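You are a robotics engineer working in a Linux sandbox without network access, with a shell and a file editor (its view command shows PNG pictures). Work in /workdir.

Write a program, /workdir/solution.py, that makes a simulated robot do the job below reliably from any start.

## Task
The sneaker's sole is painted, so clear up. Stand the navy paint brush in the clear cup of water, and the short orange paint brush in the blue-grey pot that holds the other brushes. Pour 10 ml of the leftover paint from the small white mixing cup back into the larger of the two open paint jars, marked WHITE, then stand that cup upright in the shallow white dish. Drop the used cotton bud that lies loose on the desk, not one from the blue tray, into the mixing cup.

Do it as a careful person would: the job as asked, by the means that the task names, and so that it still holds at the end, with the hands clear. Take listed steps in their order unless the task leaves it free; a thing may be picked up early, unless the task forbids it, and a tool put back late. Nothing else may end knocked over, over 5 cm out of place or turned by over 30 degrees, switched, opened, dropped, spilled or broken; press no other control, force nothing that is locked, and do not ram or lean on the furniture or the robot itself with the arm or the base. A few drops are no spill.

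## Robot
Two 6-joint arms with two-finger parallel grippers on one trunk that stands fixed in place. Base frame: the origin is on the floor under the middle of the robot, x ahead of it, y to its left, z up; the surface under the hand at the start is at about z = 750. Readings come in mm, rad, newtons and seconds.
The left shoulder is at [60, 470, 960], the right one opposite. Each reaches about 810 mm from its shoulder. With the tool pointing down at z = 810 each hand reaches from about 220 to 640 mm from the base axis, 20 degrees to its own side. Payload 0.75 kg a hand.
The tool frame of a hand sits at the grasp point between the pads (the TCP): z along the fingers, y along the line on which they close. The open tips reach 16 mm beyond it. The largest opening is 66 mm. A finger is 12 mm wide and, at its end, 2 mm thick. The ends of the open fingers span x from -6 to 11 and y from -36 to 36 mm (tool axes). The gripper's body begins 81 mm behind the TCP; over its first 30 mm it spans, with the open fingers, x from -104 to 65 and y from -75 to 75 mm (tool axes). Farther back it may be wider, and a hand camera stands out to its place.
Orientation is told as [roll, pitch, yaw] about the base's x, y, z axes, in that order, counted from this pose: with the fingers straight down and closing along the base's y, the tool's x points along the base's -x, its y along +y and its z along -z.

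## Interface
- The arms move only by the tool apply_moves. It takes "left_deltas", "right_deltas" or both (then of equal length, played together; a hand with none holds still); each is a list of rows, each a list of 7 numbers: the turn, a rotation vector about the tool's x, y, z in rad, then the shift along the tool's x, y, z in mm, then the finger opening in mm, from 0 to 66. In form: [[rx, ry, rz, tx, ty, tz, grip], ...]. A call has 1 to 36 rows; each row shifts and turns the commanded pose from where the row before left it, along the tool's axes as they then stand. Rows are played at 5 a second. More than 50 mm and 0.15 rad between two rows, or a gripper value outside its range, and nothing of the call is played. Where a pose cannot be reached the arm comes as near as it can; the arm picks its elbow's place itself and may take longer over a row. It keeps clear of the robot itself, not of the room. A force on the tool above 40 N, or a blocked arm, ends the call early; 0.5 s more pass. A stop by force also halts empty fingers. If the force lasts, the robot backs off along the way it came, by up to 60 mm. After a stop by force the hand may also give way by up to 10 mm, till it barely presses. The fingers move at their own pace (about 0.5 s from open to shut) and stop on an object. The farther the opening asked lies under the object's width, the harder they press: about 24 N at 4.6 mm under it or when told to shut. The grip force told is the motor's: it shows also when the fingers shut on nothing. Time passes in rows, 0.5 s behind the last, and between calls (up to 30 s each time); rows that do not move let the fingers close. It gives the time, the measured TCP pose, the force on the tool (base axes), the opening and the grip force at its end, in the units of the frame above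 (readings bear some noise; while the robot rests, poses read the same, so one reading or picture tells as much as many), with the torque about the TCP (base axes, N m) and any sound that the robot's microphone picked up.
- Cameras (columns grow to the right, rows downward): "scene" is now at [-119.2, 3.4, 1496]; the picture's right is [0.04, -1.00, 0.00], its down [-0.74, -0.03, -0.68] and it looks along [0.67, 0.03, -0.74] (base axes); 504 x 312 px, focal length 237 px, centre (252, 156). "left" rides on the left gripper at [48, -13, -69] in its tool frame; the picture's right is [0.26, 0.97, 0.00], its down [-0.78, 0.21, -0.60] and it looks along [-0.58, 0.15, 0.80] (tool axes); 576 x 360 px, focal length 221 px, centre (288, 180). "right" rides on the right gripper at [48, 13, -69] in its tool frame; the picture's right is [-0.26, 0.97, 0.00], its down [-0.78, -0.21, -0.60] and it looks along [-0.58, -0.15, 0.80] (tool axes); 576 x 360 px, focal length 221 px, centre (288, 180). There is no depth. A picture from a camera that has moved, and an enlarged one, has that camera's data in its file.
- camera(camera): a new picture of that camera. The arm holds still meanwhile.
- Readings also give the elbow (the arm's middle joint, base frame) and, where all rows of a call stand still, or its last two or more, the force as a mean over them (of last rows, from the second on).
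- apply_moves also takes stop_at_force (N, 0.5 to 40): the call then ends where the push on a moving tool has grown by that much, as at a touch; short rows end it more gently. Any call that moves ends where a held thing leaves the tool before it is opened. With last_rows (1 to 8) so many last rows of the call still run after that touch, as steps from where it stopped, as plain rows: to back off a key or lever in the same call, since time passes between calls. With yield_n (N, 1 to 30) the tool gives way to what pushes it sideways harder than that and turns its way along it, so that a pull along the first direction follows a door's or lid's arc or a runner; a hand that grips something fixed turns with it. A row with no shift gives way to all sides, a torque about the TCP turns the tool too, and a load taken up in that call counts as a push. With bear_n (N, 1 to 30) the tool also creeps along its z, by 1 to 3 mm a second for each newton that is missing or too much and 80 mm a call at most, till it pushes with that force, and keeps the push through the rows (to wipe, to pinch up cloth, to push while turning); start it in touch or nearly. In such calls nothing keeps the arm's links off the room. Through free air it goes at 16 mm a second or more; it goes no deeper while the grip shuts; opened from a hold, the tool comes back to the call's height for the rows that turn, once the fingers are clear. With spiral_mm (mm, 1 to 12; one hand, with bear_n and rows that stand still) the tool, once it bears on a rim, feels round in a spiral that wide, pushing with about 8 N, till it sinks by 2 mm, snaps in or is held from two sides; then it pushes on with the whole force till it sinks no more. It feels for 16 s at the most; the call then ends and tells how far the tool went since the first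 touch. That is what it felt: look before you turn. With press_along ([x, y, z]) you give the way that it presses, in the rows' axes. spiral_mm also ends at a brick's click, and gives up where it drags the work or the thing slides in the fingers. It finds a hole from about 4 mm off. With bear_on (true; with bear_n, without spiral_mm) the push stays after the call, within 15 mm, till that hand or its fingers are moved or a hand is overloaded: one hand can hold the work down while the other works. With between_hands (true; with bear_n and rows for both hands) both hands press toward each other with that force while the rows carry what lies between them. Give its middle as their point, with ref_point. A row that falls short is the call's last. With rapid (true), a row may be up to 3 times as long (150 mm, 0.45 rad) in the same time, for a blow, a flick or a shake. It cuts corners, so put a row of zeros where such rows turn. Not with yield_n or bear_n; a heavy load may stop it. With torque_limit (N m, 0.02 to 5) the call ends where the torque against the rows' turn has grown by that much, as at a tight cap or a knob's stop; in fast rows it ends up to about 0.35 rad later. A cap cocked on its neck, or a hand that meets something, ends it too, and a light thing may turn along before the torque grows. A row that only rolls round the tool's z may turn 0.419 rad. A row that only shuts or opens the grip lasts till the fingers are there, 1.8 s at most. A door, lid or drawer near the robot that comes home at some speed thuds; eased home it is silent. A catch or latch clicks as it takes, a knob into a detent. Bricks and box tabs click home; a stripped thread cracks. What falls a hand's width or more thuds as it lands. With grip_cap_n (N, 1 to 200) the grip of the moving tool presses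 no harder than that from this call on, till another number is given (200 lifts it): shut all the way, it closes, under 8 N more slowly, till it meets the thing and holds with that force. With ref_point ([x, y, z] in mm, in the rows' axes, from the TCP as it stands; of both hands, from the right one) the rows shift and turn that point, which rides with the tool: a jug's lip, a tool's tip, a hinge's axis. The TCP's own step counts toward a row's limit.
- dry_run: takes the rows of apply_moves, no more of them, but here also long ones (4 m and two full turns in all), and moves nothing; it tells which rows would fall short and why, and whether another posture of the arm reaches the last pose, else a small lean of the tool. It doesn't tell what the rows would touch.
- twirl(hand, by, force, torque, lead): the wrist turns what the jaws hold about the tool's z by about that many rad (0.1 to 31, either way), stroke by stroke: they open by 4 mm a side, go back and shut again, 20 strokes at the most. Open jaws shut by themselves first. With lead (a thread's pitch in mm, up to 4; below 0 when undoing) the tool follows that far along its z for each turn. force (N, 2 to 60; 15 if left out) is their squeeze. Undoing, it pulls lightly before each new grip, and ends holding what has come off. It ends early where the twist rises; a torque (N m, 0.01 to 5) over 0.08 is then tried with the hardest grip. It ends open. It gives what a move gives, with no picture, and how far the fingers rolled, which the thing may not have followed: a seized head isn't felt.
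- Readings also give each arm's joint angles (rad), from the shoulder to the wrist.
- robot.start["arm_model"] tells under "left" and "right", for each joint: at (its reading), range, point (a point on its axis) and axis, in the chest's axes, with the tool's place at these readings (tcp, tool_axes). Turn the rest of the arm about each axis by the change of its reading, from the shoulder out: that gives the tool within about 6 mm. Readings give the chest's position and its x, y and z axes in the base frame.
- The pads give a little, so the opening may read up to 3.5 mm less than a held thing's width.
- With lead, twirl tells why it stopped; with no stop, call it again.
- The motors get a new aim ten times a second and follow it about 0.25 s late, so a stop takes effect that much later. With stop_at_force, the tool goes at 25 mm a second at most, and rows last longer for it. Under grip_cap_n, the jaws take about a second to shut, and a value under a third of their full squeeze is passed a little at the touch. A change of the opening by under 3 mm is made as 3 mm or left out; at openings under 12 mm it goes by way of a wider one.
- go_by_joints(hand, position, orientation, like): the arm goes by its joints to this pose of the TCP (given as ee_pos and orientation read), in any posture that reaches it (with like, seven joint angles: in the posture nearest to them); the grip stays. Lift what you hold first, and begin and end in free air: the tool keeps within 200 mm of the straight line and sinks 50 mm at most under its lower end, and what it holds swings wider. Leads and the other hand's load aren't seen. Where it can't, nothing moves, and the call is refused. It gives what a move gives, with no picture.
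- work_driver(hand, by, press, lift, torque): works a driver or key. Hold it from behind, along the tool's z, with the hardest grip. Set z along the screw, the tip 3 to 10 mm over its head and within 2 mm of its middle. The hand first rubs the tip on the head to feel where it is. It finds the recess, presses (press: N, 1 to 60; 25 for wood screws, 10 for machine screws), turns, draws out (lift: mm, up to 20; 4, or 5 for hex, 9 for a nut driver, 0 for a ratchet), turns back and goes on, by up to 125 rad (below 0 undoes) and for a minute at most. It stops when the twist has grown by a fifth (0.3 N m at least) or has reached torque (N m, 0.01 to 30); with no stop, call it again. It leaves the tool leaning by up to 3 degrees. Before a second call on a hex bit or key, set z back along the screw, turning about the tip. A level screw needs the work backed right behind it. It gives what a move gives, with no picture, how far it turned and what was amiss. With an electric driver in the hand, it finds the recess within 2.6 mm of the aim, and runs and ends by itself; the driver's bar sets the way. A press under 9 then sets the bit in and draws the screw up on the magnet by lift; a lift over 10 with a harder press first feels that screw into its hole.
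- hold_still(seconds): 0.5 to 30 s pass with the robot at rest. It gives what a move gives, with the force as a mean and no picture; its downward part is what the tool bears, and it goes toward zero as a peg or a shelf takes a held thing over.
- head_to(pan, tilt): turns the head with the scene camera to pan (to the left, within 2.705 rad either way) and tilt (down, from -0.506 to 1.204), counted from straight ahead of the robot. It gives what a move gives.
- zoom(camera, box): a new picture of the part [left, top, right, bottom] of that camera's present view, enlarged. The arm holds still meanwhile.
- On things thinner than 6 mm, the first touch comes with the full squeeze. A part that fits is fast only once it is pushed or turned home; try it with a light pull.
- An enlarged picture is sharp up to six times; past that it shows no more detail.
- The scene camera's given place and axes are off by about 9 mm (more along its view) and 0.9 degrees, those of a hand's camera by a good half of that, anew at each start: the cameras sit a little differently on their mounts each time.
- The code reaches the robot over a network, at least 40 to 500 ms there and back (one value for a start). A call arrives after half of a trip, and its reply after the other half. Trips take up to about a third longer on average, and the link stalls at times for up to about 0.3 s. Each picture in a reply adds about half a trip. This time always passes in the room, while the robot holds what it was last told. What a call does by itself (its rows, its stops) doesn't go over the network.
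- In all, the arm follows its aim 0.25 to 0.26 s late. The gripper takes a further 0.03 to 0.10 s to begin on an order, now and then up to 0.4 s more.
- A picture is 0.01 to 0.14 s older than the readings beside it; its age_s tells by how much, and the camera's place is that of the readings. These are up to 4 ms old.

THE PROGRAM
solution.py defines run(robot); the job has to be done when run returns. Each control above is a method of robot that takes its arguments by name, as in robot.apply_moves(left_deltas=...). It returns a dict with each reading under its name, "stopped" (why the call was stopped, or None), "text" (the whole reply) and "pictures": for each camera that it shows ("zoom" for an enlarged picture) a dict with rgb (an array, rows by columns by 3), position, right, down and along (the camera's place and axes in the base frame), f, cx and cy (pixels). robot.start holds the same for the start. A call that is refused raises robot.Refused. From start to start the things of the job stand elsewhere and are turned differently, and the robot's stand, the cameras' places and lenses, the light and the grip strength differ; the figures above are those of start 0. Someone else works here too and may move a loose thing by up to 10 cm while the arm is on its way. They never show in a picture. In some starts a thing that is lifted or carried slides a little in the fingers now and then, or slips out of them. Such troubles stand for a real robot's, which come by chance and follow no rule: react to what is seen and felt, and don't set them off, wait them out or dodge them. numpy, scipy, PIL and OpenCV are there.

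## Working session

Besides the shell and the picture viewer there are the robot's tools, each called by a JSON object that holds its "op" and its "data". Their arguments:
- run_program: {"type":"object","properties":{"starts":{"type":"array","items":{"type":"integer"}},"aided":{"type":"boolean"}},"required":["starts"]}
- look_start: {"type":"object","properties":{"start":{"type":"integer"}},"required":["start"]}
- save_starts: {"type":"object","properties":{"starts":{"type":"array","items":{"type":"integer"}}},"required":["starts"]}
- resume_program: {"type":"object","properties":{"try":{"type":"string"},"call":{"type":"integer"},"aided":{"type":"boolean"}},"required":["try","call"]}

Start 0 reads:
clock: 0.0
left_ee_pos: [303.3, 183.7, 1076.6]
left_orientation: [0.009, 0.005, 0.0]
left_contact_force: [-0.8, 0.3, 1.0]
left_torque: [-0.05, -0.02, 0.01]
left_grip_width: 66.0
left_gripper_force: 0.0
left_joint angles: [0.867, 0.063, 0.0, 1.438, 0.0, 1.651, 0.866]
left_elbow: [111.2, 410.1, 1256.0]
right_ee_pos: [274.7, -93.4, 1084.9]
right_orientation: [-0.01, 0.005, 0.002]
right_contact_force: [0.9, 0.5, 0.2]
right_torque: [-0.07, 0.04, 0.0]
right_grip_width: 66.0
right_gripper_force: 0.0
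right_joint angles: [1.052, 0.281, 0.0, 1.112, 0.0, 1.761, 1.051]
right_elbow: [129.9, -348.1, 1232.0]
chest position: [0.1, 0.1, 959.9]
chest axes: [[1.0, 0.0, 0.0], [0.0, 1.0, 0.0], [0.0, 0.0, 1.0]]
head pan, tilt: [0.038, 0.829]
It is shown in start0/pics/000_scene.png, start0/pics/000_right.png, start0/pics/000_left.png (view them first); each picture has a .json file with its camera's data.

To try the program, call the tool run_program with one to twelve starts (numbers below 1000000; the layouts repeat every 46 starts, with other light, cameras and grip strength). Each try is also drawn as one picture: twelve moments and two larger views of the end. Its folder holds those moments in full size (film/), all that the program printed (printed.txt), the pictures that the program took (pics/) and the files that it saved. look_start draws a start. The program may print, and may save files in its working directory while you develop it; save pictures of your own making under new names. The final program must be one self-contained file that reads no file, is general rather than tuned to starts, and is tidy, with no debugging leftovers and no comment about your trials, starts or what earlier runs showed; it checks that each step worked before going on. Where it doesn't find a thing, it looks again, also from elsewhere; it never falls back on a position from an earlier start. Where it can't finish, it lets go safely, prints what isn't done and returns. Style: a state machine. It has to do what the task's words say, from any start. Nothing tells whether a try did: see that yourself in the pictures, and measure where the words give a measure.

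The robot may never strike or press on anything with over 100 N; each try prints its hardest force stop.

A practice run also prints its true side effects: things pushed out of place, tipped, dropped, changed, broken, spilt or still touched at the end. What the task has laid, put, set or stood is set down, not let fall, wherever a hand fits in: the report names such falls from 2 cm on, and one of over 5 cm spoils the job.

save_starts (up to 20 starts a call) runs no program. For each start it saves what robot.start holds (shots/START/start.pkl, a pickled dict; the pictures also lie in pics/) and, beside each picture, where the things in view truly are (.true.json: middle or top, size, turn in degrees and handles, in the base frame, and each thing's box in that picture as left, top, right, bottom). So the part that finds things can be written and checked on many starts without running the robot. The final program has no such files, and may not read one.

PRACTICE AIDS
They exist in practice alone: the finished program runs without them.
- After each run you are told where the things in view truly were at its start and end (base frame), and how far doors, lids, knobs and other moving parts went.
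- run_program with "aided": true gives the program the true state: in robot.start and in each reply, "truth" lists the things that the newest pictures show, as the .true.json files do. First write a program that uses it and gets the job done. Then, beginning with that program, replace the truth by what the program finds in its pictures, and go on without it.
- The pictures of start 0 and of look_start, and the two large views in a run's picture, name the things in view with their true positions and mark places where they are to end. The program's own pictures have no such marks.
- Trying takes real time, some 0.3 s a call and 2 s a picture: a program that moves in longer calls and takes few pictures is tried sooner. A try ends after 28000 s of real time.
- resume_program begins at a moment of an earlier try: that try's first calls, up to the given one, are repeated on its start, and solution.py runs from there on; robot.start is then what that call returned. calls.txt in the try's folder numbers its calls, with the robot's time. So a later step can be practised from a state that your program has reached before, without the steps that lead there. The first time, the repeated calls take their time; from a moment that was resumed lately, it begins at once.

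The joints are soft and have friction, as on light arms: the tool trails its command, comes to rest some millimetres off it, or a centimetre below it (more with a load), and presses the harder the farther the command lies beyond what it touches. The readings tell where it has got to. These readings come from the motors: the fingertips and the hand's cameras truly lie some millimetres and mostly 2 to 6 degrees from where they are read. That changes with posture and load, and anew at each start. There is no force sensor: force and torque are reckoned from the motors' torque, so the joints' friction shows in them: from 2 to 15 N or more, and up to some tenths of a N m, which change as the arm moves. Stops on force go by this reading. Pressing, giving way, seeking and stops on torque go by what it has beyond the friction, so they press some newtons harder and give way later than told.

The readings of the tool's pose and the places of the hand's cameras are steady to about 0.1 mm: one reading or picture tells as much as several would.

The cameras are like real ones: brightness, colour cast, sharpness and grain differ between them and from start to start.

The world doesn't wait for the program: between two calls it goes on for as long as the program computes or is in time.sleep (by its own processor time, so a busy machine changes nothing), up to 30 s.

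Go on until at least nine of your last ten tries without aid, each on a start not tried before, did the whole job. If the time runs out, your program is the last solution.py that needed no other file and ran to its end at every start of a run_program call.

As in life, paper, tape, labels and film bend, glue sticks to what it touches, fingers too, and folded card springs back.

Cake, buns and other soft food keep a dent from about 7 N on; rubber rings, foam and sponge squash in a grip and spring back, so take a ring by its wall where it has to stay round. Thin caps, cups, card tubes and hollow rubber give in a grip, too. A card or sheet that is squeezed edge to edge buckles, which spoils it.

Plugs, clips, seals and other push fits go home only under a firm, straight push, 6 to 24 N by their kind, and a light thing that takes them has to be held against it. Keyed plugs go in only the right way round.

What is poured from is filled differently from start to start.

```bash
cd /workdir; ls -laR . | head -50; cat start0/pics/*.json; nproc; free -g; python3 -c "import numpy, scipy, cv2, PIL; print(numpy.__version__, scipy.__version__, cv2.__version__, PIL.__version__)"; python3 --version; pip list 2>/dev/null
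```

```text
.:
total 16
drwxr-xr-x  4 agent agent 4096 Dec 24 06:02 .
drwxr-xr-x 22 root  root  4096 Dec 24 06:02 ..
drwxr-xr-x  2 agent agent 4096 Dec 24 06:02 pics
drwxr-xr-x  3 agent agent 4096 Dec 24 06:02 start0

./pics:
total 8
drwxr-xr-x 2 agent agent 4096 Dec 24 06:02 .
drwxr-xr-x 4 agent agent 4096 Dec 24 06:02 ..

./start0:
total 12
drwxr-xr-x 3 agent agent 4096 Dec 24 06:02 .
drwxr-xr-x 4 agent agent 4096 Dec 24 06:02 ..
drwxr-xr-x 2 agent agent 4096 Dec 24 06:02 pics

./start0/pics:
total 876
drwxr-xr-x 2 agent agent   4096 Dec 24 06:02 .
drwxr-xr-x 3 agent agent   4096 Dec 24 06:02 ..
-rw-r--r-- 1 agent agent    194 Jan  1  1970 000_left.json
-rw-r--r-- 1 agent agent 309777 Jan  1  1970 000_left.png
-rw-r--r-- 1 agent agent    198 Jan  1  1970 000_right.json
-rw-r--r-- 1 agent agent 324292 Jan  1  1970 000_right.png
-rw-r--r-- 1 agent agent    194 Jan  1  1970 000_scene.json
-rw-r--r-- 1 agent agent 235944 Jan  1  1970 000_scene.png
{"position": [256.3, 170.2, 1147.5], "right": [-0.2562, 0.9666, 0.0092], "down": [0.7791, 0.201, 0.5938], "along": [0.572, 0.1592, -0.8046], "f": 220.8, "cx": 288.0, "cy": 180.0, "age_s": 0.029}{"position": [226.0, -80.5, 1154.2], "right": [0.2538, 0.9672, -0.0121], "down": [0.7799, -0.1972, 0.5941], "along": [0.5722, -0.1601, -0.8044], "f": 220.8, "cx": 288.0, "cy": 180.0, "age_s": 0.021}{"position": [-119.2, 3.4, 1496.0], "right": [0.0379, -0.9993, 0.0], "down": [-0.7372, -0.028, -0.6751], "along": [0.6746, 0.0256, -0.7377], "f": 237.1, "cx": 252.0, "cy": 156.0, "age_s": 0.014}2
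               total        used        free      shared  buff/cache   available
Mem:               3           0           3           0           0           3
Swap:              0           0           0
2.3.5 1.16.1 4.12.0 12.3.0
Python 3.13.15
```

View /workdir/start0/pics/000_scene.png

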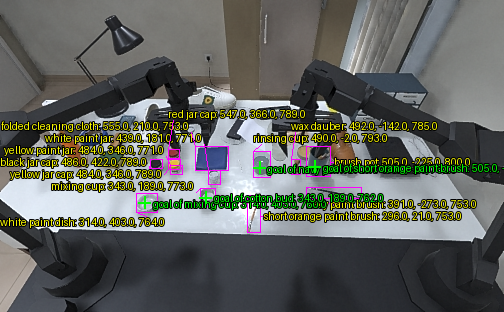

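View /workdir/start0/pics/000_right.png

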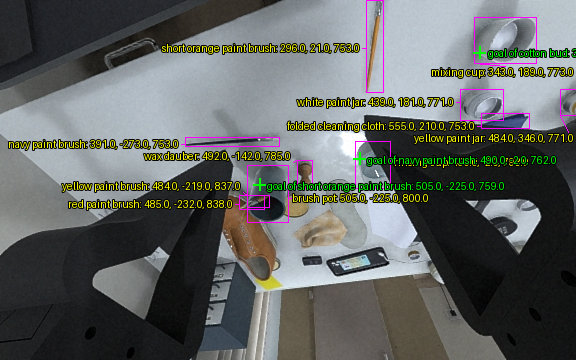

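View /workdir/start0/pics/000_left.png

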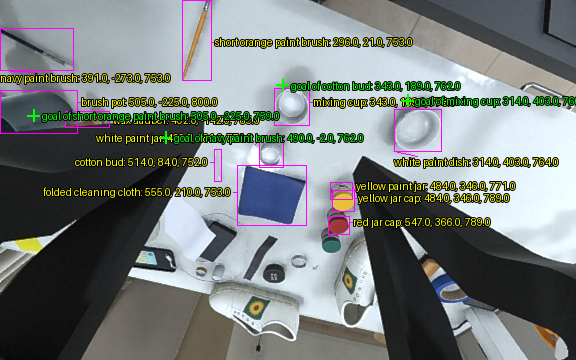

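{"op": "save_starts", "data": {"starts": [0,1,2,3,4,5,6,7,8,9,10,11,12,13,14,15,16,17,18,19]}}

```text
shots/0: start.pkl, pics/000_scene.true.json, pics/000_right.true.json, pics/000_left.true.json
shots/1: start.pkl, pics/000_scene.true.json, pics/000_right.true.json, pics/000_left.true.json
shots/2: start.pkl, pics/000_scene.true.json, pics/000_right.true.json, pics/000_left.true.json
shots/3: start.pkl, pics/000_scene.true.json, pics/000_right.true.json, pics/000_left.true.json
shots/4: start.pkl, pics/000_scene.true.json, pics/000_right.true.json, pics/000_left.true.json
shots/5: start.pkl, pics/000_scene.true.json, pics/000_right.true.json, pics/000_left.true.json
shots/6: start.pkl, pics/000_scene.true.json, pics/000_right.true.json, pics/000_left.true.json
shots/7: start.pkl, pics/000_scene.true.json, pics/000_right.true.json, pics/000_left.true.json
shots/8: start.pkl, pics/000_scene.true.json, pics/000_right.true.json, pics/000_left.true.json
shots/9: start.pkl, pics/000_scene.true.json, pics/000_right.true.json, pics/000_left.true.json
shots/10: start.pkl, pics/000_scene.true.json, pics/000_right.true.json, pics/000_left.true.json
shots/11: start.pkl, pics/000_scene.true.json, pics/000_right.true.json, pics/000_left.true.json
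shots/12: start.pkl, pics/000_scene.true.json, pics/000_right.true.json, pics/000_left.true.json
shots/13: start.pkl, pics/000_scene.true.json, pics/000_right.true.json, pics/000_left.true.json
shots/14: start.pkl, pics/000_scene.true.json, pics/000_right.true.json, pics/000_left.true.json
shots/15: start.pkl, pics/000_scene.true.json, pics/000_right.true.json, pics/000_left.true.json
shots/16: start.pkl, pics/000_scene.true.json, pics/000_right.true.json, pics/000_left.true.json
shots/17: start.pkl, pics/000_scene.true.json, pics/000_right.true.json, pics/000_left.true.json
shots/18: start.pkl, pics/000_scene.true.json, pics/000_right.true.json, pics/000_left.true.json
shots/19: start.pkl, pics/000_scene.true.json, pics/000_right.true.json, pics/000_left.true.json
```

```bash
cd /workdir; ls shots/0 shots/0/pics; cat shots/0/pics/000_scene.true.json; echo; cat shots/0/pics/000_left.true.json; echo; python3 -c "
import pickle
d=pickle.load(open('shots/0/start.pkl','rb'))
for k,v in d.items():
    if k=='pictures':
        for c,p in v.items(): print(c,{a:(b.shape if a=='rgb' else b) for a,b in p.items()})
    else: print(k,':',v)
"
```

```text
shots/0:
pics
start.pkl

shots/0/pics:
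000_left.json
000_left.png
000_left.true.json
000_right.json
000_right.png
000_right.true.json
000_scene.json
000_scene.png
000_scene.true.json
{"time_s": 0.0, "things": [{"name": "navy paint brush", "centre": [391.0, -273.0, 753.0], "size": [200.0, 8.0, 7.0], "yaw": 79.0, "tilt": 0, "foot_top_z": [749.0, 758.0], "box": [306, 187, 361, 198]}, {"name": "rinsing cup", "centre": [490.0, -2.0, 793.0], "size": [68.0, 66.0, 85.0], "yaw": -123.0, "tilt": 0, "foot_top_z": [750.0, 835.0], "box": [253, 151, 270, 177]}, {"name": "short orange paint brush", "centre": [296.0, 21.0, 753.0], "size": [150.0, 12.0, 7.0], "yaw": 166.0, "tilt": 1, "foot_top_z": [749.0, 758.0], "box": [247, 195, 260, 232]}, {"name": "brush pot", "centre": [505.0, -225.0, 800.0], "size": [76.0, 76.0, 100.0], "yaw": 180.0, "tilt": 0, "foot_top_z": [750.0, 850.0], "box": [306, 146, 330, 176]}, {"name": "mixing cup", "centre": [343.0, 189.0, 773.0], "size": [54.0, 53.0, 45.0], "yaw": 171.0, "tilt": 0, "foot_top_z": [750.0, 795.0], "box": [200, 188, 215, 206]}, {"name": "white paint jar", "centre": [439.0, 181.0, 771.0], "size": [42.0, 42.0, 42.0], "yaw": 26.0, "tilt": 0, "foot_top_z": [750.0, 792.0], "box": [208, 170, 220, 184]}, {"name": "white paint dish", "centre": [314.0, 403.0, 764.0], "size": [72.0, 70.0, 29.0], "yaw": 56.0, "tilt": 0, "foot_top_z": [750.0, 779.0], "box": [136, 193, 157, 212]}, {"name": "cotton bud", "centre": [514.0, 84.0, 752.0], "size": [72.0, 5.0, 5.0], "yaw": -163.0, "tilt": 0, "foot_top_z": [750.0, 755.0]}, {"name": "red paint brush", "centre": [485.0, -232.0, 838.0], "size": [190.0, 13.0, 7.0], "yaw": 179.0, "tilt": 58, "foot_top_z": [755.0, 920.0]}, {"name": "yellow paint brush", "centre": [484.0, -219.0, 837.0], "size": [190.0, 7.0, 7.0], "yaw": -178.0, "tilt": 58, "foot_top_z":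 [755.0, 920.0]}, {"name": "wax dauber", "centre": [492.0, -142.0, 785.0], "size": [32.0, 32.0, 70.0], "yaw": -180.0, "tilt": 0, "foot_top_z": [750.0, 820.0], "box": [291, 159, 300, 174]}, {"name": "yellow jar cap", "centre": [484.0, 346.0, 789.0], "size": [44.0, 43.0, 12.0], "yaw": -90.0, "tilt": 0, "foot_top_z": [783.0, 795.0], "box": [168, 159, 180, 169]}, {"name": "yellow paint jar", "centre": [484.0, 346.0, 771.0], "size": [42.0, 42.0, 42.0], "yaw": -90.0, "tilt": 0, "foot_top_z": [750.0, 792.0], "box": [170, 165, 182, 174]}, {"name": "folded cleaning cloth", "centre": [555.0, 210.0, 753.0], "corners": [[494.0, 140.0, 752.0], [623.0, 149.0, 751.0], [617.0, 280.0, 751.0], [487.0, 269.0, 751.0]], "top_z": 767.0, "own_corners": [[617.0, 280.0, 751.0], [610.0, 281.0, 753.0], [611.0, 277.0, 754.0], [615.0, 273.0, 756.0]], "lies_open": 0.27, "box": [195, 146, 228, 170]}, {"name": "black jar cap", "centre": [486.0, 422.0, 789.0], "size": [44.0, 43.0, 12.0], "yaw": -90.0, "tilt": 0, "foot_top_z": [783.0, 795.0], "box": [150, 159, 162, 168]}, {"name": "red jar cap", "centre": [547.0, 366.0, 789.0], "size": [44.0, 43.0, 12.0], "yaw": -90.0, "tilt": 0, "foot_top_z": [783.0, 795.0], "box": [168, 149, 179, 158]}]}
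{"time_s": 0.0, "things": [{"name": "navy paint brush", "centre": [391.0, -273.0, 753.0], "size": [200.0, 8.0, 7.0], "yaw": 79.0, "tilt": 0, "foot_top_z": [749.0, 758.0], "box": [0, 28, 73, 70]}, {"name": "rinsing cup", "centre": [490.0, -2.0, 793.0], "size": [68.0, 66.0, 85.0], "yaw": -123.0, "tilt": 0, "foot_top_z": [750.0, 835.0]}, {"name": "short orange paint brush", "centre": [296.0, 21.0, 753.0], "size": [150.0, 12.0, 7.0], "yaw": 166.0, "tilt": 1, "foot_top_z": [749.0, 758.0], "box": [182, 0, 211, 80]}, {"name": "brush pot", "centre": [505.0, -225.0, 800.0], "size": [76.0, 76.0, 100.0], "yaw": 180.0, "tilt": 0, "foot_top_z": [750.0, 850.0], "box": [0, 90, 77, 133]}, {"name": "mixing cup", "centre": [343.0, 189.0, 773.0], "size": [54.0, 53.0, 45.0], "yaw": 171.0, "tilt": 0, "foot_top_z": [750.0, 795.0], "box": [274, 88, 309, 125]}, {"name": "white paint jar", "centre": [439.0, 181.0, 771.0], "size": [42.0, 42.0, 42.0], "yaw": 26.0, "tilt": 0, "foot_top_z": [750.0, 792.0], "box": [259, 138, 283, 167]}, {"name": "white paint dish", "centre": [314.0, 403.0, 764.0], "size": [72.0, 70.0, 29.0], "yaw": 56.0, "tilt": 0, "foot_top_z": [750.0, 779.0], "box": [394, 109, 441, 151]}, {"name": "cotton bud", "centre": [514.0, 84.0, 752.0], "size": [72.0, 5.0, 5.0], "yaw": -163.0, "tilt": 0, "foot_top_z": [750.0, 755.0], "box": [214, 149, 221, 181]}, {"name": "red paint brush", "centre": [485.0, -232.0, 838.0], "size": [190.0, 13.0, 7.0], "yaw": 179.0, "tilt": 58, "foot_top_z": [755.0, 920.0]}, {"name": "yellow paint brush", "centre": [484.0, -219.0, 837.0], "size": [190.0, 7.0, 7.0], "yaw": -178.0, "tilt": 58, "foot_top_z": [755.0, 920.0]}, {"name": "wax dauber", "centre": [492.0, -142.0, 785.0], "size": [32.0, 32.0, 70.0], "yaw": -180.0, "tilt": 0, "foot_top_z": [750.0, 820.0],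 "box": [65, 111, 109, 127]}, {"name": "yellow jar cap", "centre": [484.0, 346.0, 789.0], "size": [44.0, 43.0, 12.0], "yaw": -90.0, "tilt": 0, "foot_top_z": [783.0, 795.0], "box": [332, 190, 354, 211]}, {"name": "yellow paint jar", "centre": [484.0, 346.0, 771.0], "size": [42.0, 42.0, 42.0], "yaw": -90.0, "tilt": 0, "foot_top_z": [750.0, 792.0], "box": [330, 182, 352, 199]}, {"name": "folded cleaning cloth", "centre": [555.0, 210.0, 753.0], "corners": [[494.0, 140.0, 752.0], [623.0, 149.0, 751.0], [617.0, 280.0, 751.0], [487.0, 269.0, 751.0]], "top_z": 767.0, "own_corners": [[617.0, 280.0, 751.0], [610.0, 281.0, 753.0], [611.0, 277.0, 754.0], [615.0, 273.0, 756.0]], "lies_open": 0.27, "box": [237, 165, 306, 225]}, {"name": "black jar cap", "centre": [486.0, 422.0, 789.0], "size": [44.0, 43.0, 12.0], "yaw": -90.0, "tilt": 0, "foot_top_z": [783.0, 795.0]}, {"name": "red jar cap", "centre": [547.0, 366.0, 789.0], "size": [44.0, 43.0, 12.0], "yaw": -90.0, "tilt": 0, "foot_top_z": [783.0, 795.0], "box": [328, 216, 349, 234]}]}
stopped : None
text : clock: 0.0
left_ee_pos: [303.3, 183.7, 1076.6]
left_orientation: [0.009, 0.005, 0.0]
left_contact_force: [-0.8, 0.3, 1.0]
left_torque: [-0.05, -0.02, 0.01]
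left_grip_width: 66.0
left_gripper_force: 0.0
left_joint angles: [0.867, 0.063, 0.0, 1.438, 0.0, 1.651, 0.866]
left_elbow: [111.2, 410.1, 1256.0]
right_ee_pos: [274.7, -93.4, 1084.9]
right_orientation: [-0.01, 0.005, 0.002]
right_contact_force: [0.9, 0.5, 0.2]
right_torque: [-0.07, 0.04, 0.0]
right_grip_width: 66.0
right_gripper_force: 0.0
right_joint angles: [1.052, 0.281, 0.0, 1.112, 0.0, 1.761, 1.051]
right_elbow: [129.9, -348.1, 1232.0]
chest position: [0.1, 0.1, 959.9]
chest axes: [[1.0, 0.0, 0.0], [0.0, 1.0, 0.0], [0.0, 0.0, 1.0]]
head pan, tilt: [0.038, 0.829]
clock : 0.0
left_ee_pos : [303.3, 183.7, 1076.6]
left_orientation : [0.009, 0.005, 0.0]
left_contact_force : [-0.8, 0.3, 1.0]
left_torque : [-0.05, -0.02, 0.01]
left_grip_width : 66.0
left_gripper_force : 0.0
left_joint angles : [0.867, 0.063, 0.0, 1.438, 0.0, 1.651, 0.866]
left_elbow : [111.2, 410.1, 1256.0]
right_ee_pos : [274.7, -93.4, 1084.9]
right_orientation : [-0.01, 0.005, 0.002]
right_contact_force : [0.9, 0.5, 0.2]
right_torque : [-0.07, 0.04, 0.0]
right_grip_width : 66.0
right_gripper_force : 0.0
right_joint angles : [1.052, 0.281, 0.0, 1.112, 0.0, 1.761, 1.051]
right_elbow : [129.9, -348.1, 1232.0]
chest position : [0.1, 0.1, 959.9]
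chest axes : [[1.0, 0.0, 0.0], [0.0, 1.0, 0.0], [0.0, 0.0, 1.0]]
head pan, tilt : [0.038, 0.829]
scene {'position': array([-119.2,    3.4, 1496. ]), 'right': array([ 0.0379, -0.9993,  0.    ]), 'down': array([-0.7372, -0.028 , -0.6751]), 'along': array([ 0.6746,  0.0256, -0.7377]), 'f': 237.1, 'cx': 252.0, 'cy': 156.0, 'age_s': 0.014, 'rgb': (312, 504, 3)}
right {'position': array([ 226. ,  -80.5, 1154.2]), 'right': array([ 0.2538,  0.9672, -0.0121]), 'down': array([ 0.7799, -0.1972,  0.5941]), 'along': array([ 0.5722, -0.1601, -0.8044]), 'f': 220.8, 'cx': 288.0, 'cy': 180.0, 'age_s': 0.021, 'rgb': (360, 576, 3)}
left {'position': array([ 256.3,  170.2, 1147.5]), 'right': array([-0.2562,  0.9666,  0.0092]), 'down': array([0.7791, 0.201 , 0.5938]), 'along': array([ 0.572 ,  0.1592, -0.8046]), 'f': 220.8, 'cx': 288.0, 'cy': 180.0, 'age_s': 0.029, 'rgb': (360, 576, 3)}
arm_model : {'left': {'at': [0.86708, 0.06336, 0.0, 1.4385, -0.00052, 1.65056, 0.86621], 'range': [[-3.05433, 3.05433], [-1.81514, 1.22173], [0.0, 0.0], [0.03491, 3.10669], [-3.05433, 3.05433], [-1.8326, 2.19911], [-3.05433, 3.05433]], 'point': [[60.0, 470.0, -48.0], [60.0, 470.0, 0.0], [60.0, 470.0, 0.0], [110.7, 410.2, 295.6], [239.8, 258.1, 309.4], [304.4, 182.0, 316.3], [303.7, 182.9, 211.6]], 'axis': [[0.0, 0.0, -1.0], [0.7625, 0.647, 0.0], [0.0, 0.0, 0.0], [0.7625, 0.647, 0.0], [-0.6455, 0.7607, -0.0689], [0.7625, 0.647, 0.0005], [0.0066, -0.0087, 0.9999]], 'slides': [False, False, False, False, False, False, False], 'tcp': [303.1, 183.7, 116.6], 'tool_axes': [[-1.0, 0.0001, 0.0058], [0.0001, 1.0, 0.0087], [-0.0058, 0.0087, -0.9999]]}, 'right': {'at': [1.05278, 0.28117, 0.0, 1.11177, 0.00087, 1.76069, 1.05034], 'range': [[-3.05433, 3.05433], [-1.81514, 1.22173], [0.0, 0.0], [0.03491, 3.10669], [-3.05433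, 3.05433], [-1.8326, 2.19911], [-3.05433, 3.05433]], 'point': [[60.0, -470.0, -48.1], [60.0, -470.0, 0.0], [60.0, -470.0, 0.0], [129.5, -348.0, 271.7], [227.0, -176.9, 307.1], [275.7, -91.4, 324.8], [275.0, -92.5, 220.0]], 'axis': [[0.0, 0.0, 1.0], [-0.8688, 0.4951, 0.0], [0.0, 0.0, 0.0], [-0.8688, 0.4951, 0.0], [0.4873, 0.8551, 0.1769], [-0.8689, 0.495, 0.0008], [-0.0067, -0.0102, -0.9999]], 'slides': [False, False, False, False, False, False, False], 'tcp': [274.5, -93.4, 125.0], 'tool_axes': [[-1.0, -0.0018, 0.0059], [-0.0019, 0.9999, -0.0101], [-0.0059, -0.0102, -0.9999]]}}
```

{"op": "save_starts", "data": {"starts": [20,21,22,23,24,25,26,27,28,29]}}

```text
shots/20: start.pkl, pics/000_scene.true.json, pics/000_right.true.json, pics/000_left.true.json
shots/21: start.pkl, pics/000_scene.true.json, pics/000_right.true.json, pics/000_left.true.json
shots/22: start.pkl, pics/000_scene.true.json, pics/000_right.true.json, pics/000_left.true.json
shots/23: start.pkl, pics/000_scene.true.json, pics/000_right.true.json, pics/000_left.true.json
shots/24: start.pkl, pics/000_scene.true.json, pics/000_right.true.json, pics/000_left.true.json
shots/25: start.pkl, pics/000_scene.true.json, pics/000_right.true.json, pics/000_left.true.json
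shots/26: start.pkl, pics/000_scene.true.json, pics/000_right.true.json, pics/000_left.true.json
shots/27: start.pkl, pics/000_scene.true.json, pics/000_right.true.json, pics/000_left.true.json
shots/28: start.pkl, pics/000_scene.true.json, pics/000_right.true.json, pics/000_left.true.json
shots/29: start.pkl, pics/000_scene.true.json, pics/000_right.true.json, pics/000_left.true.json
```

```bash
cd /workdir; mkdir -p tmp; cat > tmp/mont.py <<'E'
import sys
from PIL import Image
def mont(files,out,cols,scale=1):
    ims=[Image.open(f).convert('RGB') for f in files]
    w=max(i.width for i in ims); h=max(i.height for i in ims)
    w=int(w*scale);h=int(h*scale)
    rows=(len(ims)+cols-1)//cols
    M=Image.new('RGB',(w*cols,h*rows))
    for k,i in enumerate(ims):
        M.paste(i.resize((int(i.width*scale),int(i.height*scale)),Image.LANCZOS),((k%cols)*w,(k//cols)*h))
    M.save(out)
if __name__=='__main__':
    mont(sys.argv[4:],sys.argv[1],int(sys.argv[2]),float(sys.argv[3]))
E
python3 tmp/mont.py tmp/a.png 1 3 shots/0/pics/000_scene.png; python3 tmp/mont.py tmp/b.png 1 2.5 shots/0/pics/000_left.png;  python3 tmp/mont.py tmp/c.png 1 2.5 shots/0/pics/000_right.png
```

```text
(no output)
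```

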